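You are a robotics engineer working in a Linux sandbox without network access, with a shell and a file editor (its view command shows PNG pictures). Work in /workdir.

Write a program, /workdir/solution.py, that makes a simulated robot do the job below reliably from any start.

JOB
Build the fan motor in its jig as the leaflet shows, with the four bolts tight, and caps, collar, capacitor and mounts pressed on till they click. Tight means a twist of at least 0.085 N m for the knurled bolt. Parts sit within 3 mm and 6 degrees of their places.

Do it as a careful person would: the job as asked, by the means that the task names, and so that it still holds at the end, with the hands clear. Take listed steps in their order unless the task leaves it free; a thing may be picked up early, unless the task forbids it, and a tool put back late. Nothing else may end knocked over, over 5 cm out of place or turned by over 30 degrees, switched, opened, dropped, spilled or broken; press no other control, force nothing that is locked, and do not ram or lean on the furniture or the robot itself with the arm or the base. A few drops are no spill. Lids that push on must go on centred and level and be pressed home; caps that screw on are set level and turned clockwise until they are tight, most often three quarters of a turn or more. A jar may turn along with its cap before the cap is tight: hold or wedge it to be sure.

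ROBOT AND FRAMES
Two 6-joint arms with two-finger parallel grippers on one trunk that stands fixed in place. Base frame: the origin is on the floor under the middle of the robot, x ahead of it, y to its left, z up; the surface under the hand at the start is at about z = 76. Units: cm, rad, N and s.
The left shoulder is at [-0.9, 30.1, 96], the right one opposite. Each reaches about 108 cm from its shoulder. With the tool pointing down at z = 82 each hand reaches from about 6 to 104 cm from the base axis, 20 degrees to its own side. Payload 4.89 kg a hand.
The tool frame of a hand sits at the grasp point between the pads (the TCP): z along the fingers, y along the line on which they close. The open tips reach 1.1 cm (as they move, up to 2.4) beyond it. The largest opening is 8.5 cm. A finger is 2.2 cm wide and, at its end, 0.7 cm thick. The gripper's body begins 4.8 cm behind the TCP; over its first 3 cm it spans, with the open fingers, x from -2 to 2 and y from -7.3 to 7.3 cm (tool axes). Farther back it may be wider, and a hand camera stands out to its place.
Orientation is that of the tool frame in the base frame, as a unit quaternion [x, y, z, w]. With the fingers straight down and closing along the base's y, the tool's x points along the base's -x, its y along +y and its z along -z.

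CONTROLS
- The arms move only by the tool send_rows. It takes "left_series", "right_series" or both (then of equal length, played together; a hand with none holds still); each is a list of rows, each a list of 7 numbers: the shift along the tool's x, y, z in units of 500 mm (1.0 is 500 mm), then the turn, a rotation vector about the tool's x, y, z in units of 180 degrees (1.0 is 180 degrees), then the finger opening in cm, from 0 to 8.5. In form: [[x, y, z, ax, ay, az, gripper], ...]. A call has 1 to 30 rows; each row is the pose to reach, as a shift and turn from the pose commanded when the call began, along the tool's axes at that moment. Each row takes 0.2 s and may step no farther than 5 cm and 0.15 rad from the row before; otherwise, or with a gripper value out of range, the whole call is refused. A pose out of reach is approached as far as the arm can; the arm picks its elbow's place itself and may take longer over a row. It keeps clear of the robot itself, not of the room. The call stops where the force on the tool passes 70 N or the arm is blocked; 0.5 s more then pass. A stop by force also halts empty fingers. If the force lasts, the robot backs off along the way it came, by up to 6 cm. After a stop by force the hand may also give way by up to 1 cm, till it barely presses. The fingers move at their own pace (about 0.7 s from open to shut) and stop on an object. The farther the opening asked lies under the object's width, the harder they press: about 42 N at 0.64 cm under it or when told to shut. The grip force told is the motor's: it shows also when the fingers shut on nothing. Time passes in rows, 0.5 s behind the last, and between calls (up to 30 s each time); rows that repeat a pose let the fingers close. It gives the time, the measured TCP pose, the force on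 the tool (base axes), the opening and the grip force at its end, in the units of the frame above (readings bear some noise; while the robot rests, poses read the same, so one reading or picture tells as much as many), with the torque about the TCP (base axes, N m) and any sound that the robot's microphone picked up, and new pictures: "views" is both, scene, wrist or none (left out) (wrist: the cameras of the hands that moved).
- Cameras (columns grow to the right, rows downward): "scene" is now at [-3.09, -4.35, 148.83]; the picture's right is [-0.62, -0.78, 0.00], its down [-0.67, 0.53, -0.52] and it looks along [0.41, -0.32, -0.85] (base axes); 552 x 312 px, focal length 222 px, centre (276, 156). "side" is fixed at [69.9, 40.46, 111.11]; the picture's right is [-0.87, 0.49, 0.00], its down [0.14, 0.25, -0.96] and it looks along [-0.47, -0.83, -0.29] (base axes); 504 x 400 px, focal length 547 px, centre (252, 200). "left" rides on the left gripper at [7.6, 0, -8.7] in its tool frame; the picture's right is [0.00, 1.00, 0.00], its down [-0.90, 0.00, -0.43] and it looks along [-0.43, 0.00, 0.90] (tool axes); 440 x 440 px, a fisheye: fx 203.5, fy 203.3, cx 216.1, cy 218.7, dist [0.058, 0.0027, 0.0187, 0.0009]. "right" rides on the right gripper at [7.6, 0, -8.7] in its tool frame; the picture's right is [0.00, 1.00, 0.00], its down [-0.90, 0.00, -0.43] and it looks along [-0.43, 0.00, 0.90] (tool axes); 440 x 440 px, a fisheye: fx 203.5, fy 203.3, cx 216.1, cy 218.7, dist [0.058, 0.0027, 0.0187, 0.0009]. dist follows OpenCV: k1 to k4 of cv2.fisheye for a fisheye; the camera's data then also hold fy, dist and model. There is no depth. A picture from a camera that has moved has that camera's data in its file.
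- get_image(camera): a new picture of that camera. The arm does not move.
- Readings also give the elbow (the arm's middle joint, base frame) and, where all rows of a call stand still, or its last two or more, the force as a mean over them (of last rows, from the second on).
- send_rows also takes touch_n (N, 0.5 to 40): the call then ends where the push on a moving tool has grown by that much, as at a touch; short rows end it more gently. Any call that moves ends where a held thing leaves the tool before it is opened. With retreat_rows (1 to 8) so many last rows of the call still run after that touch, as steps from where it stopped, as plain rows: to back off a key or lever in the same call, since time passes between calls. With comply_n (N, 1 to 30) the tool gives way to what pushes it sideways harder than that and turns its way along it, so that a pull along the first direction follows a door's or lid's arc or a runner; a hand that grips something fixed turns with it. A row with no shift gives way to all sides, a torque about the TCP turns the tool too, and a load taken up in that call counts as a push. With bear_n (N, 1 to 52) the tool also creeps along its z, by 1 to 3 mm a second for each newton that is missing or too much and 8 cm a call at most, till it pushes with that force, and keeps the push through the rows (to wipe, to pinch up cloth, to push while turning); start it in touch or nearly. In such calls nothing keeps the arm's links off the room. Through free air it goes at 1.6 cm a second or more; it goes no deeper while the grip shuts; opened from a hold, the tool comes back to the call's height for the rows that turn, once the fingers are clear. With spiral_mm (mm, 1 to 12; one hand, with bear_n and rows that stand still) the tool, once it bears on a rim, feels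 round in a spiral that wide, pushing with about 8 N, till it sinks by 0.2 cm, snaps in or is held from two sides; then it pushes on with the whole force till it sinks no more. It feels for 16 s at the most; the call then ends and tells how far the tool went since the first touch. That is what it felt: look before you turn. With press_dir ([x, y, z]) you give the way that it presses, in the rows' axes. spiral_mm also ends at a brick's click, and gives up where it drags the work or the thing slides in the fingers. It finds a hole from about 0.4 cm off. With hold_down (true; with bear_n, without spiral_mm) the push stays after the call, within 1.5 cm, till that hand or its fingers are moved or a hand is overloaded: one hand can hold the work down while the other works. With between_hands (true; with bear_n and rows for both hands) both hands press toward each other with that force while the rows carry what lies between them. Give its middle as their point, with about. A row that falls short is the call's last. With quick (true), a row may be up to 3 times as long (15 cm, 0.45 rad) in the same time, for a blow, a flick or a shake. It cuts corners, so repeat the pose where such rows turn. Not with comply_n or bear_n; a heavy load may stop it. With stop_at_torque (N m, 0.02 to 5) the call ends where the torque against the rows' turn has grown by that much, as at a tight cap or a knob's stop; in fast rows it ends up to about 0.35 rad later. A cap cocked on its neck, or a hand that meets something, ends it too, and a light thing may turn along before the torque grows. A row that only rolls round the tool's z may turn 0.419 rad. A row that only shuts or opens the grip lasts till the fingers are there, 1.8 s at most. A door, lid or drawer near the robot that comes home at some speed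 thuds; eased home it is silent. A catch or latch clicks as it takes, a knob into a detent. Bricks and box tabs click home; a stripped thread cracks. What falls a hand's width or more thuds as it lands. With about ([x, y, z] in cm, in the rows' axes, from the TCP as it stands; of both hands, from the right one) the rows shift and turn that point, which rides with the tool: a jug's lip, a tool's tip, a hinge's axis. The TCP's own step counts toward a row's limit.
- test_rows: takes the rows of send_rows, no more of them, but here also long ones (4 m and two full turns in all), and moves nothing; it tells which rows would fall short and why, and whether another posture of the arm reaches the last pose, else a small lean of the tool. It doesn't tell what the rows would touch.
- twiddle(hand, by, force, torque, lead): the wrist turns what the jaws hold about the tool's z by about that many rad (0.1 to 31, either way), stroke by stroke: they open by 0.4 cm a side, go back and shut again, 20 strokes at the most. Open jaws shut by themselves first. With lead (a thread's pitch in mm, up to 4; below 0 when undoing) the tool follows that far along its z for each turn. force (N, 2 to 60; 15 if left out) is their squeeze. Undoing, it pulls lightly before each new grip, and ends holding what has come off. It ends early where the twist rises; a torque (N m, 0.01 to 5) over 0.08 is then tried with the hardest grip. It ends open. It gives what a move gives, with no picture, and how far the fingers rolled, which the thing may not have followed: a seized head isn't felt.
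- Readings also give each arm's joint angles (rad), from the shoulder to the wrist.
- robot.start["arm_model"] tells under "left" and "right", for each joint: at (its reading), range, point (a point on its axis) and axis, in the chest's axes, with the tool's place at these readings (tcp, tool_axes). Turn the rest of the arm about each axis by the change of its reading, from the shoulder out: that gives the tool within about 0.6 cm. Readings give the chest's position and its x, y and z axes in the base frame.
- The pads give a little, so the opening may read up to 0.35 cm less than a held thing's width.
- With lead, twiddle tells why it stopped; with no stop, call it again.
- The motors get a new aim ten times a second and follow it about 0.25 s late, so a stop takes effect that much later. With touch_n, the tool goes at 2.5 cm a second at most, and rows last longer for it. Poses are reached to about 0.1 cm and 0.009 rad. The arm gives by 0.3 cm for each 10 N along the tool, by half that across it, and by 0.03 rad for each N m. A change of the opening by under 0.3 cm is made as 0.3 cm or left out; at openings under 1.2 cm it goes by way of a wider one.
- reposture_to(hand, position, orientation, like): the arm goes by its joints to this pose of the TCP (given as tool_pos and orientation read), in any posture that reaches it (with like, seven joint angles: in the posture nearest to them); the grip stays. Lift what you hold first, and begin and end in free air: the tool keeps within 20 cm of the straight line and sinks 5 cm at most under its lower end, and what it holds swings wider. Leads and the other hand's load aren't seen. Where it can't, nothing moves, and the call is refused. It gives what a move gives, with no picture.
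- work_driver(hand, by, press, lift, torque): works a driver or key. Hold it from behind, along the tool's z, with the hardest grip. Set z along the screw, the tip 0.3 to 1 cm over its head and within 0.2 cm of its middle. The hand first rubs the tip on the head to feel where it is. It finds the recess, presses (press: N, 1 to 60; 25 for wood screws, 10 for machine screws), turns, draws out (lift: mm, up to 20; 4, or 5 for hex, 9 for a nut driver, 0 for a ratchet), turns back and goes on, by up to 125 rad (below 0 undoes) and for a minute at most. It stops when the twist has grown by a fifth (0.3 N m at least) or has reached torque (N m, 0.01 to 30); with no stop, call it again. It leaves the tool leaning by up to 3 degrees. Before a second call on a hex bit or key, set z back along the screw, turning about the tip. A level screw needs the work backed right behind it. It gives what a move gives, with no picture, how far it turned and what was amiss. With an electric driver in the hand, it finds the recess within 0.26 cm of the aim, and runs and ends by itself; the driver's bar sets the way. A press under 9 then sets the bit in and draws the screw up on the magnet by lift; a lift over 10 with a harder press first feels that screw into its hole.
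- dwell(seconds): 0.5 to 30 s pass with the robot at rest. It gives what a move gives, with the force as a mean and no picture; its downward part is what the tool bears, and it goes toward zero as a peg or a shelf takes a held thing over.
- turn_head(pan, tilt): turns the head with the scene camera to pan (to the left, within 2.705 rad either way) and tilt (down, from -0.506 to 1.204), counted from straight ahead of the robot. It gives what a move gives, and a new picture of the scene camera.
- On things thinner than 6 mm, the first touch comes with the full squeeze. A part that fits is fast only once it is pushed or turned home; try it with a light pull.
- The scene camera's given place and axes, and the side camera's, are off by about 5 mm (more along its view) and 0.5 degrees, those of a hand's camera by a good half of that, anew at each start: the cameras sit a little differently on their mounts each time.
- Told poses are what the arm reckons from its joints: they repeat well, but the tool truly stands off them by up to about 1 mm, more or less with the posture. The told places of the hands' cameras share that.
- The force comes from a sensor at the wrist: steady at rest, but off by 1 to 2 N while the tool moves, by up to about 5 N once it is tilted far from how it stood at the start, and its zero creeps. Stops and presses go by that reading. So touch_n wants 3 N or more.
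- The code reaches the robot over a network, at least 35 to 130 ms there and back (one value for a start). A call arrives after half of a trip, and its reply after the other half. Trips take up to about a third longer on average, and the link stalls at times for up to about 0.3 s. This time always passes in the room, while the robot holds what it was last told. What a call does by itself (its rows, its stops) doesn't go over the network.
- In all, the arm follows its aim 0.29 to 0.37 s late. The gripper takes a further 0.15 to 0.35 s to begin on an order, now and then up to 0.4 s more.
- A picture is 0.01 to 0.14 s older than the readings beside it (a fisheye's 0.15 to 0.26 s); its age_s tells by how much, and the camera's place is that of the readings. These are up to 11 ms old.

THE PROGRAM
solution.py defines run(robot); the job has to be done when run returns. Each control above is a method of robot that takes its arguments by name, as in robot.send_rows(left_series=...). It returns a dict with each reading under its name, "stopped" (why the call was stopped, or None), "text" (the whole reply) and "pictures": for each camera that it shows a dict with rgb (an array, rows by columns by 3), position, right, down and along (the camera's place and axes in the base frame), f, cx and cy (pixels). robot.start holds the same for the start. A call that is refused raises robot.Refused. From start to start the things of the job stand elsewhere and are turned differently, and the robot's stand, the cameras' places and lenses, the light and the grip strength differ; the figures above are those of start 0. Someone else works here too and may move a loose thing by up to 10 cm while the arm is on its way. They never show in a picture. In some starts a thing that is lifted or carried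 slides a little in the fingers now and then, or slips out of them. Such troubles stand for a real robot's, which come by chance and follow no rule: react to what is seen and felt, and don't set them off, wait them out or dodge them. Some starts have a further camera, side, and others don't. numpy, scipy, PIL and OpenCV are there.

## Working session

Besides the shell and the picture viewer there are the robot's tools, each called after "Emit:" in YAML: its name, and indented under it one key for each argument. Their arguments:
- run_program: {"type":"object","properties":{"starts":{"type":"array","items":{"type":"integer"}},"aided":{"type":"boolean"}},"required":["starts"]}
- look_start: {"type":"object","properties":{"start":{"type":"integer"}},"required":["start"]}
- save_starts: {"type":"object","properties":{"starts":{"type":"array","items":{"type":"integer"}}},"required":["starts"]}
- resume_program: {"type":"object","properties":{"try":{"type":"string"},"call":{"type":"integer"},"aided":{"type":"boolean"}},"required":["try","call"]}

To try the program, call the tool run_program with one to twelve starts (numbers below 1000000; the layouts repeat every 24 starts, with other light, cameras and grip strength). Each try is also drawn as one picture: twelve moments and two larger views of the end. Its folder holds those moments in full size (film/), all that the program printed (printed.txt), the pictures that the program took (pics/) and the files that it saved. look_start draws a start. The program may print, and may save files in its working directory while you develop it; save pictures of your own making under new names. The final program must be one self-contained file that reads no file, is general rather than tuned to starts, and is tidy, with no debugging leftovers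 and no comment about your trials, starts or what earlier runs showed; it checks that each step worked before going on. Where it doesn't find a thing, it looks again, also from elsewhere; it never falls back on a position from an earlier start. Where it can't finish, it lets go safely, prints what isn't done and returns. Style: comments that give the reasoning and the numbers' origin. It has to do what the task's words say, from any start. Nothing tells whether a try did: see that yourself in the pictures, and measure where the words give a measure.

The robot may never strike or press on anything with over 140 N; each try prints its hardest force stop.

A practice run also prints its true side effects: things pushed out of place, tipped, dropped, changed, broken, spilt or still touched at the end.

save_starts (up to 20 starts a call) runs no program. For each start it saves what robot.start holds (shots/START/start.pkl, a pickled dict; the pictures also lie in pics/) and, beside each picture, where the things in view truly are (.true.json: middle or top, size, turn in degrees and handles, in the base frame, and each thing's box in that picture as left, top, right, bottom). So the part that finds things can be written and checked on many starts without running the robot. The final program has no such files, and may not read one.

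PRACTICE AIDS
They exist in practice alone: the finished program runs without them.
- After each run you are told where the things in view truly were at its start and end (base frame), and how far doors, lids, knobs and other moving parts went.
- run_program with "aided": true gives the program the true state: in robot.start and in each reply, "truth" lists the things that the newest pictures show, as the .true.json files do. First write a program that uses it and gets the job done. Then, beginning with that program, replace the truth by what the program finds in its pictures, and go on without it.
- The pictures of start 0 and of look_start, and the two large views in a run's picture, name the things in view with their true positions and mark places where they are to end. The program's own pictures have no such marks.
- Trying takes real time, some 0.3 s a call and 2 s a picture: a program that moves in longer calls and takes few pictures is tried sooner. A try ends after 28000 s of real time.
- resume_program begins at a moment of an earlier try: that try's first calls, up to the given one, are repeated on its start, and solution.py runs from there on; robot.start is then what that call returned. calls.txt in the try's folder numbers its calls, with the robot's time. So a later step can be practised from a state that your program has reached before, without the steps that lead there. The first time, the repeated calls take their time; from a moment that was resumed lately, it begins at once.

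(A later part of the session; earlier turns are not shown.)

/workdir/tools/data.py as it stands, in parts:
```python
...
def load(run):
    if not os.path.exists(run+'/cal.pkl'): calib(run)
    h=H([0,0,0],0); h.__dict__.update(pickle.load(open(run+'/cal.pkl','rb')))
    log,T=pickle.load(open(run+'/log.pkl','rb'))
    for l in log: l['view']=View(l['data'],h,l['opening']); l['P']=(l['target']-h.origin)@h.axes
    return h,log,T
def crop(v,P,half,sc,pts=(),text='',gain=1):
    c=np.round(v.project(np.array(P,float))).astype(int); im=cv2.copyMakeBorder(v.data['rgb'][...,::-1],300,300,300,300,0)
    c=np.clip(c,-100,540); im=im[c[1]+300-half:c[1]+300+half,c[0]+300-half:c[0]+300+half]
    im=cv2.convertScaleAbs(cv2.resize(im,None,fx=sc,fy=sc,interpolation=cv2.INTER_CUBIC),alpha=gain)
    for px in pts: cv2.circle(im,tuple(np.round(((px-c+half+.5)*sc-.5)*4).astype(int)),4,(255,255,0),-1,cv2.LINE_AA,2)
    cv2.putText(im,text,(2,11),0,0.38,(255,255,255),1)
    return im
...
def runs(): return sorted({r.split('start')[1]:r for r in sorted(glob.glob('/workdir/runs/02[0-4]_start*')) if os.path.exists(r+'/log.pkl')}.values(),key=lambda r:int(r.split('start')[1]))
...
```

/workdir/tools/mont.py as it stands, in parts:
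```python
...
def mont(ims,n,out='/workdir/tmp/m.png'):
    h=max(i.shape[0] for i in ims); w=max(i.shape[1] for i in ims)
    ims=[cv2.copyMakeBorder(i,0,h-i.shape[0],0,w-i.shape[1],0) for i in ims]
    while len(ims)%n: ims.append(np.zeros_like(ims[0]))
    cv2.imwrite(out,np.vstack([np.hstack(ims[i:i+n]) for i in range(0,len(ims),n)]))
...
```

View /workdir/start0/pics/000_side.png

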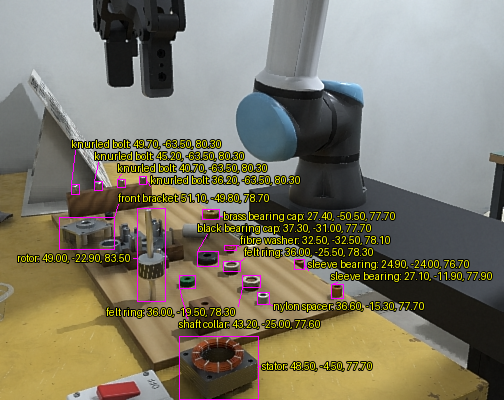

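View /workdir/tmp/leaflet.png

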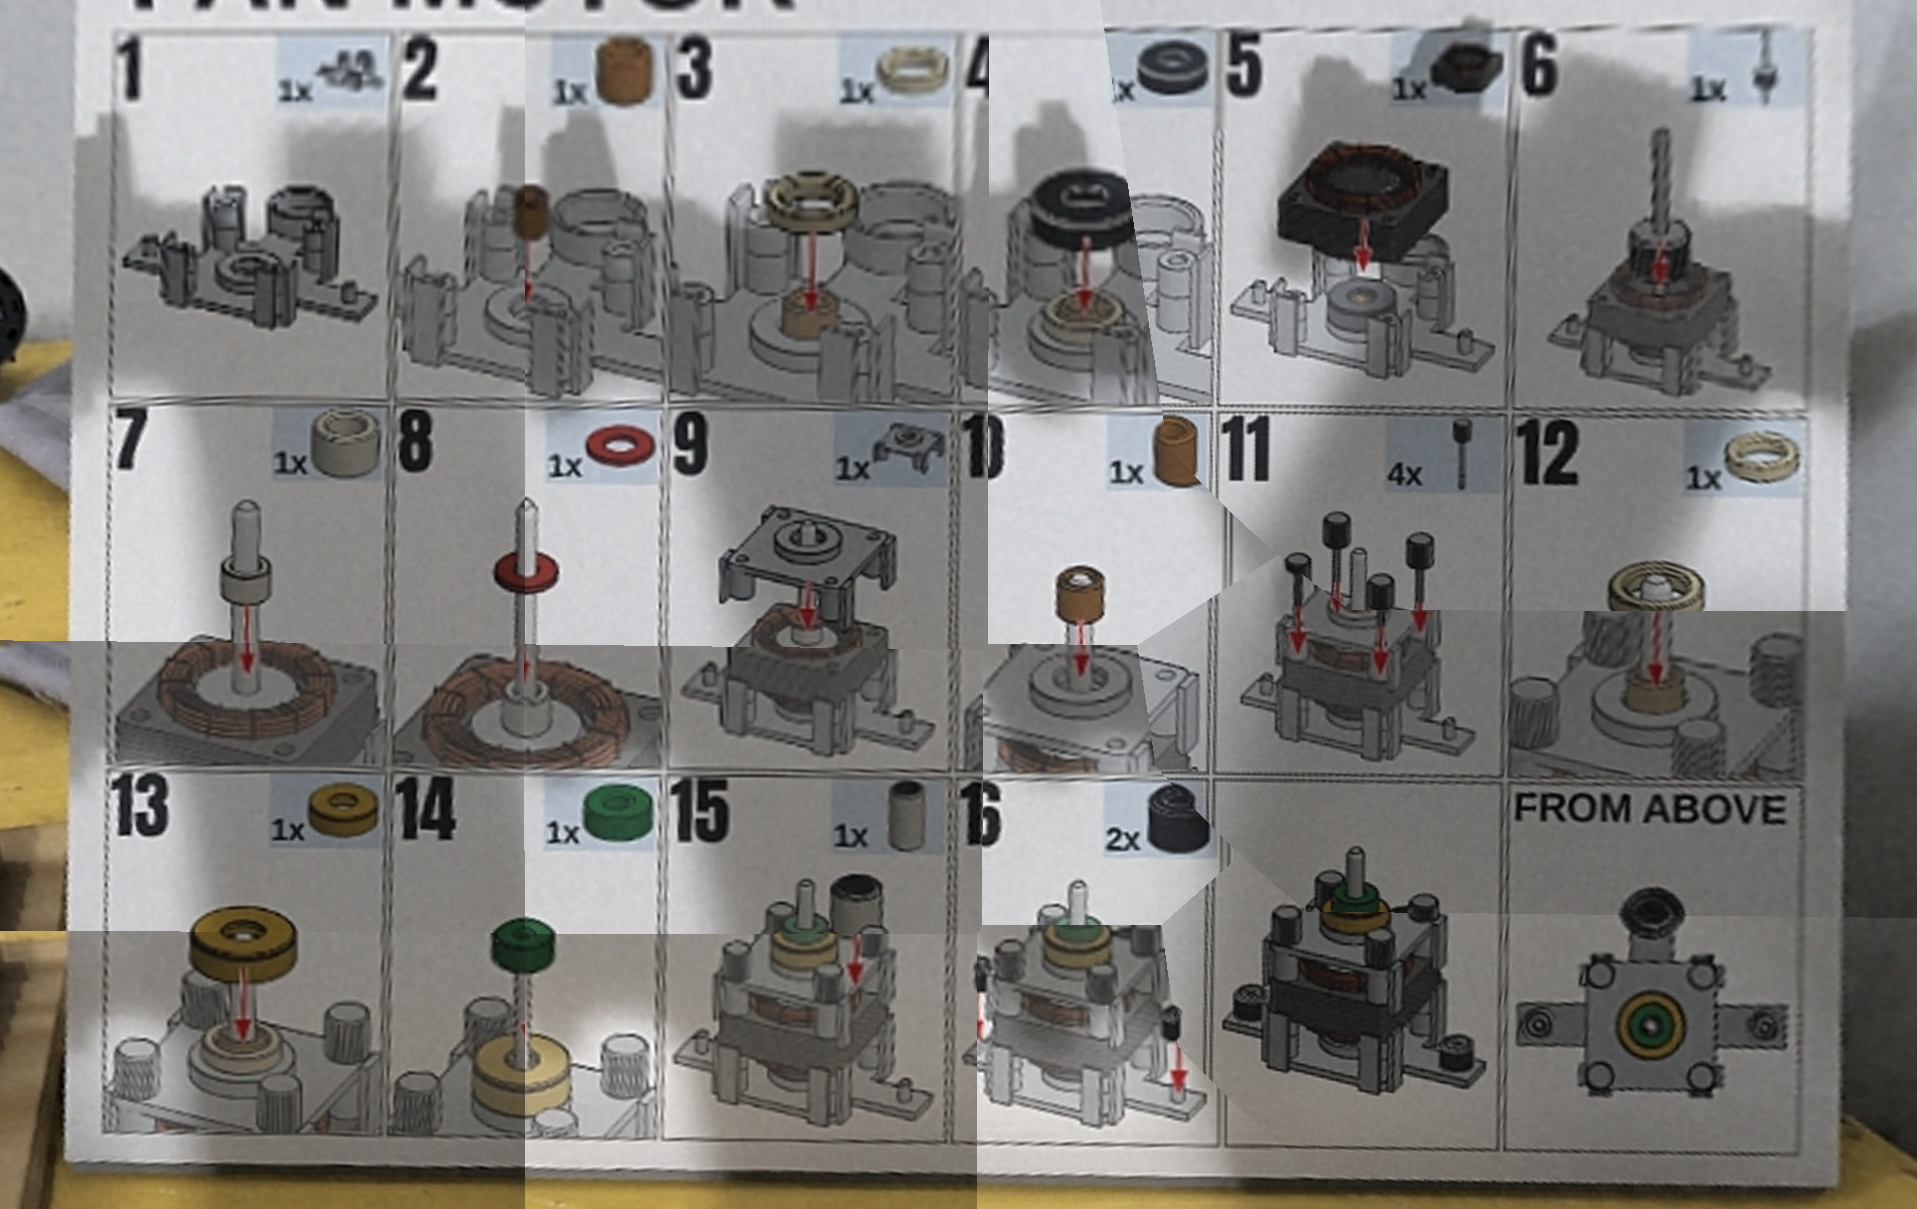

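```bash
cd /workdir && cat tools/mont.py; ls runs/020_start21 runs/020_start21/pics | head -30; cat > tmp/t7.py <<'E'
from data import *
for r in runs():
    h,log,T=load(r); print(r)
    for t in T: print('  ',t['name'][:14].ljust(14),((t['centre']-h.origin)@h.axes).round(1),t['tilt'],t['yaw'],t['size'],[k for k in t if k not in('name','centre','tilt','yaw','size','foot_top_z','box')])
E
./py tmp/t7.py | grep -E "runs|mount|capac|front|rotor"; cat runs/019_start7/printed.txt | cut -c1-220 | head -60
```

```text
import sys,cv2,numpy as np,glob
def mont(ims,n,out='/workdir/tmp/m.png'):
    h=max(i.shape[0] for i in ims); w=max(i.shape[1] for i in ims)
    ims=[cv2.copyMakeBorder(i,0,h-i.shape[0],0,w-i.shape[1],0) for i in ims]
    while len(ims)%n: ims.append(np.zeros_like(ims[0]))
    cv2.imwrite(out,np.vstack([np.hstack(ims[i:i+n]) for i in range(0,len(ims),n)]))
if __name__=='__main__':
    n=int(sys.argv[1]); sc=float(sys.argv[2]); crop=None; fs=sys.argv[3:]
    if ',' in fs[0] and not fs[0].endswith('png'): crop=list(map(int,fs[0].split(','))); fs=fs[1:]
    ims=[]
    for f in fs:
        im=cv2.imread(f)
        if crop: im=im[crop[1]:crop[3],crop[0]:crop[2]]
        im=cv2.resize(im,None,fx=sc,fy=sc,interpolation=cv2.INTER_CUBIC if sc>1 else cv2.INTER_AREA)
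        cv2.putText(im,f.split('/')[-1][:-4],(3,14),0,0.45,(0,255,255),1); ims.append(im)
    mont(ims,n)
runs/020_start21:
cal.pkl
calls.txt
film
film.png
log.pkl
pics
printed.txt
solution.py

runs/020_start21/pics:
000_left.json
000_left.png
000_right.json
000_right.png
000_scene.json
000_scene.png
000_side.json
000_side.png
006_left.json
006_left.png
008_left.json
008_left.png
012_left.json
012_left.png
014_left.json
014_left.png
017_left.json
017_left.png
020_left.json
/workdir/runs/020_start0
   rotor          [ 4.5 15.1  6.3] 0 -90.0 [3.4, 3.4, 12.7] []
   front bracket  [  6.6 -11.8   1.5] 0 -158.0 [6.8, 6.2, 3.1] []
/workdir/runs/020_start1
   rotor          [ 9.  26.5  6.3] 0 -75.0 [3.4, 3.4, 12.7] []
   front bracket  [  9.7 -18.8   0.9] 10 -99.0 [6.8, 6.2, 3.1] []
/workdir/runs/020_start6
   rotor          [ 5.2 24.7  6.3] 0 73.0 [3.4, 3.4, 12.7] []
   front bracket  [  6.1 -11.7   1.5] 0 -116.0 [6.8, 6.2, 3.1] []
/workdir/runs/020_start21
   round capacito [-15.5   1.8   1.2] 90 69.0 [2.4, 2.4, 4.4] []
   round capacito [-11.   -6.6   1.2] 90 70.0 [2.4, 2.4, 4.4] []
   rotor          [19.6 21.   0.4] 92 129.0 [3.4, 3.4, 12.7] []
   front bracket  [  4.  -17.1   1.5] 0 -126.0 [6.8, 6.2, 3.1] []
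pick felt ring [-8.46 18.51  1.1 ]
   grip [-8.34 18.47  3.32] F [-1.  -0.6 -0.3] T [ 0.16 -0.03  0.03] w 2.24 6.6
   lift [-8.47 18.54 17.93] F [-0.8 -0.5 -0.6] T [ 0.13  0.04 -0.02] w 2.24 6.0
   put foot 9.45 [ 0.06  0.03 11.91] F [-0.4 -0.7 -0.8] T [0.13 0.03 0.  ] w 2.24 6.4
   TRUE felt ring [-0.05  0.05  9.1 ] [8.8 9.4] 0 -44.0 [2.5, 2.5, 0.6]
pick brass bearing cap [-9.1  -6.88  0.5 ]
   grip [-9.17 -6.92  2.63] F [-0.4 -0.5  0. ] T [0.09 0.04 0.01] w 3.23 36.4
   lift [-9.12 -6.84 17.99] F [-0.6 -0.2 -0.6] T [ 0.06 -0.03 -0.01] w 3.23 36.7
   put foot 9.27 [ 4.000e-02 -1.000e-02  1.186e+01] F [-0.1 -0.8 -0.8] T [ 0.09  0.08 -0.01] w 3.23 37.3
   press 10 tip 9.18 [7.000e-02 1.000e-02 1.153e+01] F [-2.6 -0.1  8.8] T [0.12 0.08 0.01] w 3.23 36.6
   TRUE brass bearing cap [ 0.02 -0.02  9.5 ] [ 8.9 10. ] 0 32.0 [3.3, 3.3, 1.0]
    [3.000e-02 1.000e-02 1.242e+01] F [-0.5 -0.2  0.3] T [0.08 0.01 0.02] w 1.44 0.0
   press 15 tip 9.93 [3.000e-02 1.000e-02 1.238e+01] F [-1.4  0.2 13.4] T [0.03 0.06 0.02] w 1.44 0.1
   press 20 tip 9.92 [-0.    0.   12.37] F [-1.   0.2 19.2] T [0.14 0.05 0.01] w 1.44 0.2
   press 25 tip 9.82 [-1.000e-02 -2.000e-02  1.227e+01] F [-0.9  0.3 24.1] T [0.12 0.07 0.01] w 1.47 0.9 heard: snap
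   press 30 tip 9.82 [-1.000e-02 -4.000e-02  1.227e+01] F [-1.1 -0.4 29.5] T [0.11 0.01 0.01] w 1.47 1.0
   press 40 tip 9.81 [-0.02 -0.05 12.26] F [-1.  -0.7 38.6] T [0.1  0.02 0.  ] w 1.54 2.5
   TRUE brass bearing cap [ 0.02 -0.02  9.3 ] [8.8 9.9] 0 32.0 [3.3, 3.3, 1.0]
pick shaft collar [-8.54  2.74  0.4 ]
   grip [-8.86  2.75  2.62] F [-8.2 -0.8 10. ] T [ 0.79 -0.7  -0.07] w 1.98 37.1
   lift [-8.61  2.72 17.74] F [-0.5 -0.3 -0.6] T [ 0.05  0.   -0.02] w 1.98 36.7
   put foot 9.96 [-0.000e+00  1.000e-02  1.258e+01] F [-0.2 -0.6  1. ] T [0.09 0.01 0.01] w 2.21 36.4
   press 8 tip 10.12 [ 0.04  0.   12.54] F [-1.9  0.1  7.6] T [0.1  0.01 0.01] w 2.21 36.7
   TRUE shaft collar [ 0.09 -0.09 10.4 ] [10.  10.9] 0 47.0 [2.2, 2.2, 0.9]
    [ 0.06 -0.03 13.34] F [ 0.1 -0.5  0.1] T [0.05 0.07 0.02] w 1.15 0.1
   press 10 tip 10.86 [ 1.000e-02 -3.000e-02  1.331e+01] F [-0.2 -0.4  9.3] T [0.09 0.03 0.02] w 1.15 0.1
   press 15 tip 10.79 [-1.000e-02 -2.000e-02  1.324e+01] F [-0.9 -0.  14.1] T [0.19 0.07 0.02] w 1.15 0.1 heard: snap
   press 20 tip 10.79 [-1.000e-02  0.000e+00  1.324e+01] F [-0.9 -0.5 19.3] T [0.1  0.08 0.02] w 1.15 0.1
   press 25 tip 10.79 [-0.03 -0.03 13.24] F [-0.7 -0.5 24.1] T [ 0.06 -0.1   0.01] w 1.15 0.0
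   press 30 tip 10.78 [-0.03 -0.03 13.23] F [-0.7 -0.4 29.4] T [ 0.12 -0.03  0.02] w 1.15 0.3
   press 40 tip 10.78 [-0.04 -0.04 13.23] F [-1.  -0.3 38.8] T [ 0.14 -0.02  0.01] w 1.15 0.3
   TRUE shaft collar [ 0.09 -0.09 10.3 ] [ 9.9 10.8] 0 47.0 [2.2, 2.2, 0.9]
pick cap [-8.18 -1.86  1.2 ]
   grip [-8.36 -1.82  2.47] F [-0.3 -0.4 -0.3] T [ 0.07 -0.04  0.02] w 2.3 36.5
   lift [-8.2  -1.91 18.91] F [-0.8 -0.5 -0.6] T [ 0.12 -0.02 -0.01] w 2.3 36.7
   put foot -0.25 [ -5.98 -13.99   2.46] F [-0.6 -0.6 -0.2] T [ 0.1  -0.01  0.01] w 2.3 36.6
[(array([ -5.98977093, -14.23384015,   1.2       ]), -135.0)]
    [ -6.03 -15.82   2.49] F [-1.2 -1.6  8.9] T [-0.47 -0.27 -0.3 ] w 2.37 37.0
True
    [ -8.92 -13.99   3.82] F [-2.3 -0.9 -0.6] T [ 0.28 -0.21  0.08] w 2.37 36.9
[{'name': 'round capacitor', 'centre': [73.4, -21.3, 79.4], 'size': [2.4, 2.4, 4.4], 'yaw': -124.0, 'tilt': 0, 'foot_top_z': [77.2, 81.6], 'c': array([ -7.6868272 , -13.95099744,   2.2       ]), 'z': array([0. , 4.4])}]
pick round capacitor [ -7.69 -13.95   2.2 ]
   grip [ -7.69 -13.97   5.  ] F [-0.5 -0.7  0.1] T [0.16 0.01 0.  ] w 2.37 36.6
   lift [ -7.72 -13.95  14.04] F [-0.8 -0.4 -0.6] T [ 0.16 -0.01 -0.01] w 2.37 37.0
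   put foot 2.56 [5.81 0.03 7.57] F [-0.4 -0.2 -3.3] T [ 0.09 -0.06  0.02] w 2.37 36.7
   press 8 tip 5.02 [5.83 0.01 7.43] F [-3.3  0.7  6.7] T [0.09 0.08 0.03] w 2.37 36.9
   TRUE round capacitor [ 5.82 -0.02  4.6 ] [2.4 6.8] 0 -124.0 [2.4, 2.4, 4.4]
    [5.83 0.01 9.21] F [-0.1 -0.4  0.2] T [0.07 0.01 0.02] w 0.0 26.6
   press 10 tip 6.55 [ 5.83 -0.04  8.97] F [-1.4  0.2  8.3] T [ 0.13 -0.01  0.01] w 0.0 27.2
   press 15 tip 6.38 [5.82 0.01 8.8 ] F [-0.7  0.2 13.5] T [ 0.1  -0.02  0.01] w 0.0 27.6 heard: snap
   press 20 tip 6.38 [5.82 0.01 8.8 ] F [-1.4 -0.4 19.5] T [0.05 0.04 0.02] w 0.0 26.7
   press 25 tip 6.38 [5.81 0.01 8.8 ] F [-0.1  0.4 24.4] T [0.08 0.08 0.01] w 0.0 27.0
   press 30 tip 6.37 [5.83 0.02 8.79] F [-0.6 -0.3 29.3] T [ 0.13 -0.03  0.02] w 0.0 27.1
   press 40 tip 6.37 [5.82 0.02 8.79] F [-0.8 -0.2 38.8] T [0.08 0.05 0.03] w 0.0 26.8
   TRUE round capacitor [ 5.82 -0.02  4.2 ] [2.  6.4] 0 -124.0 [2.4, 2.4, 4.4]
Traceback (most recent call last):
```

```bash
cd /workdir && cat > tmp/t7.py <<'E'
from data import *
ims=[]
for r in runs():
    h,log,T=load(r)
    L=[l for l in log if l['tag']=='jig']
    ims.append(crop(L[-1]['view'],(0,0,0),150,1.6,text=r[-7:]))
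mont(ims,2)
E
./py tmp/t7.py
```

```text
(no output)
```

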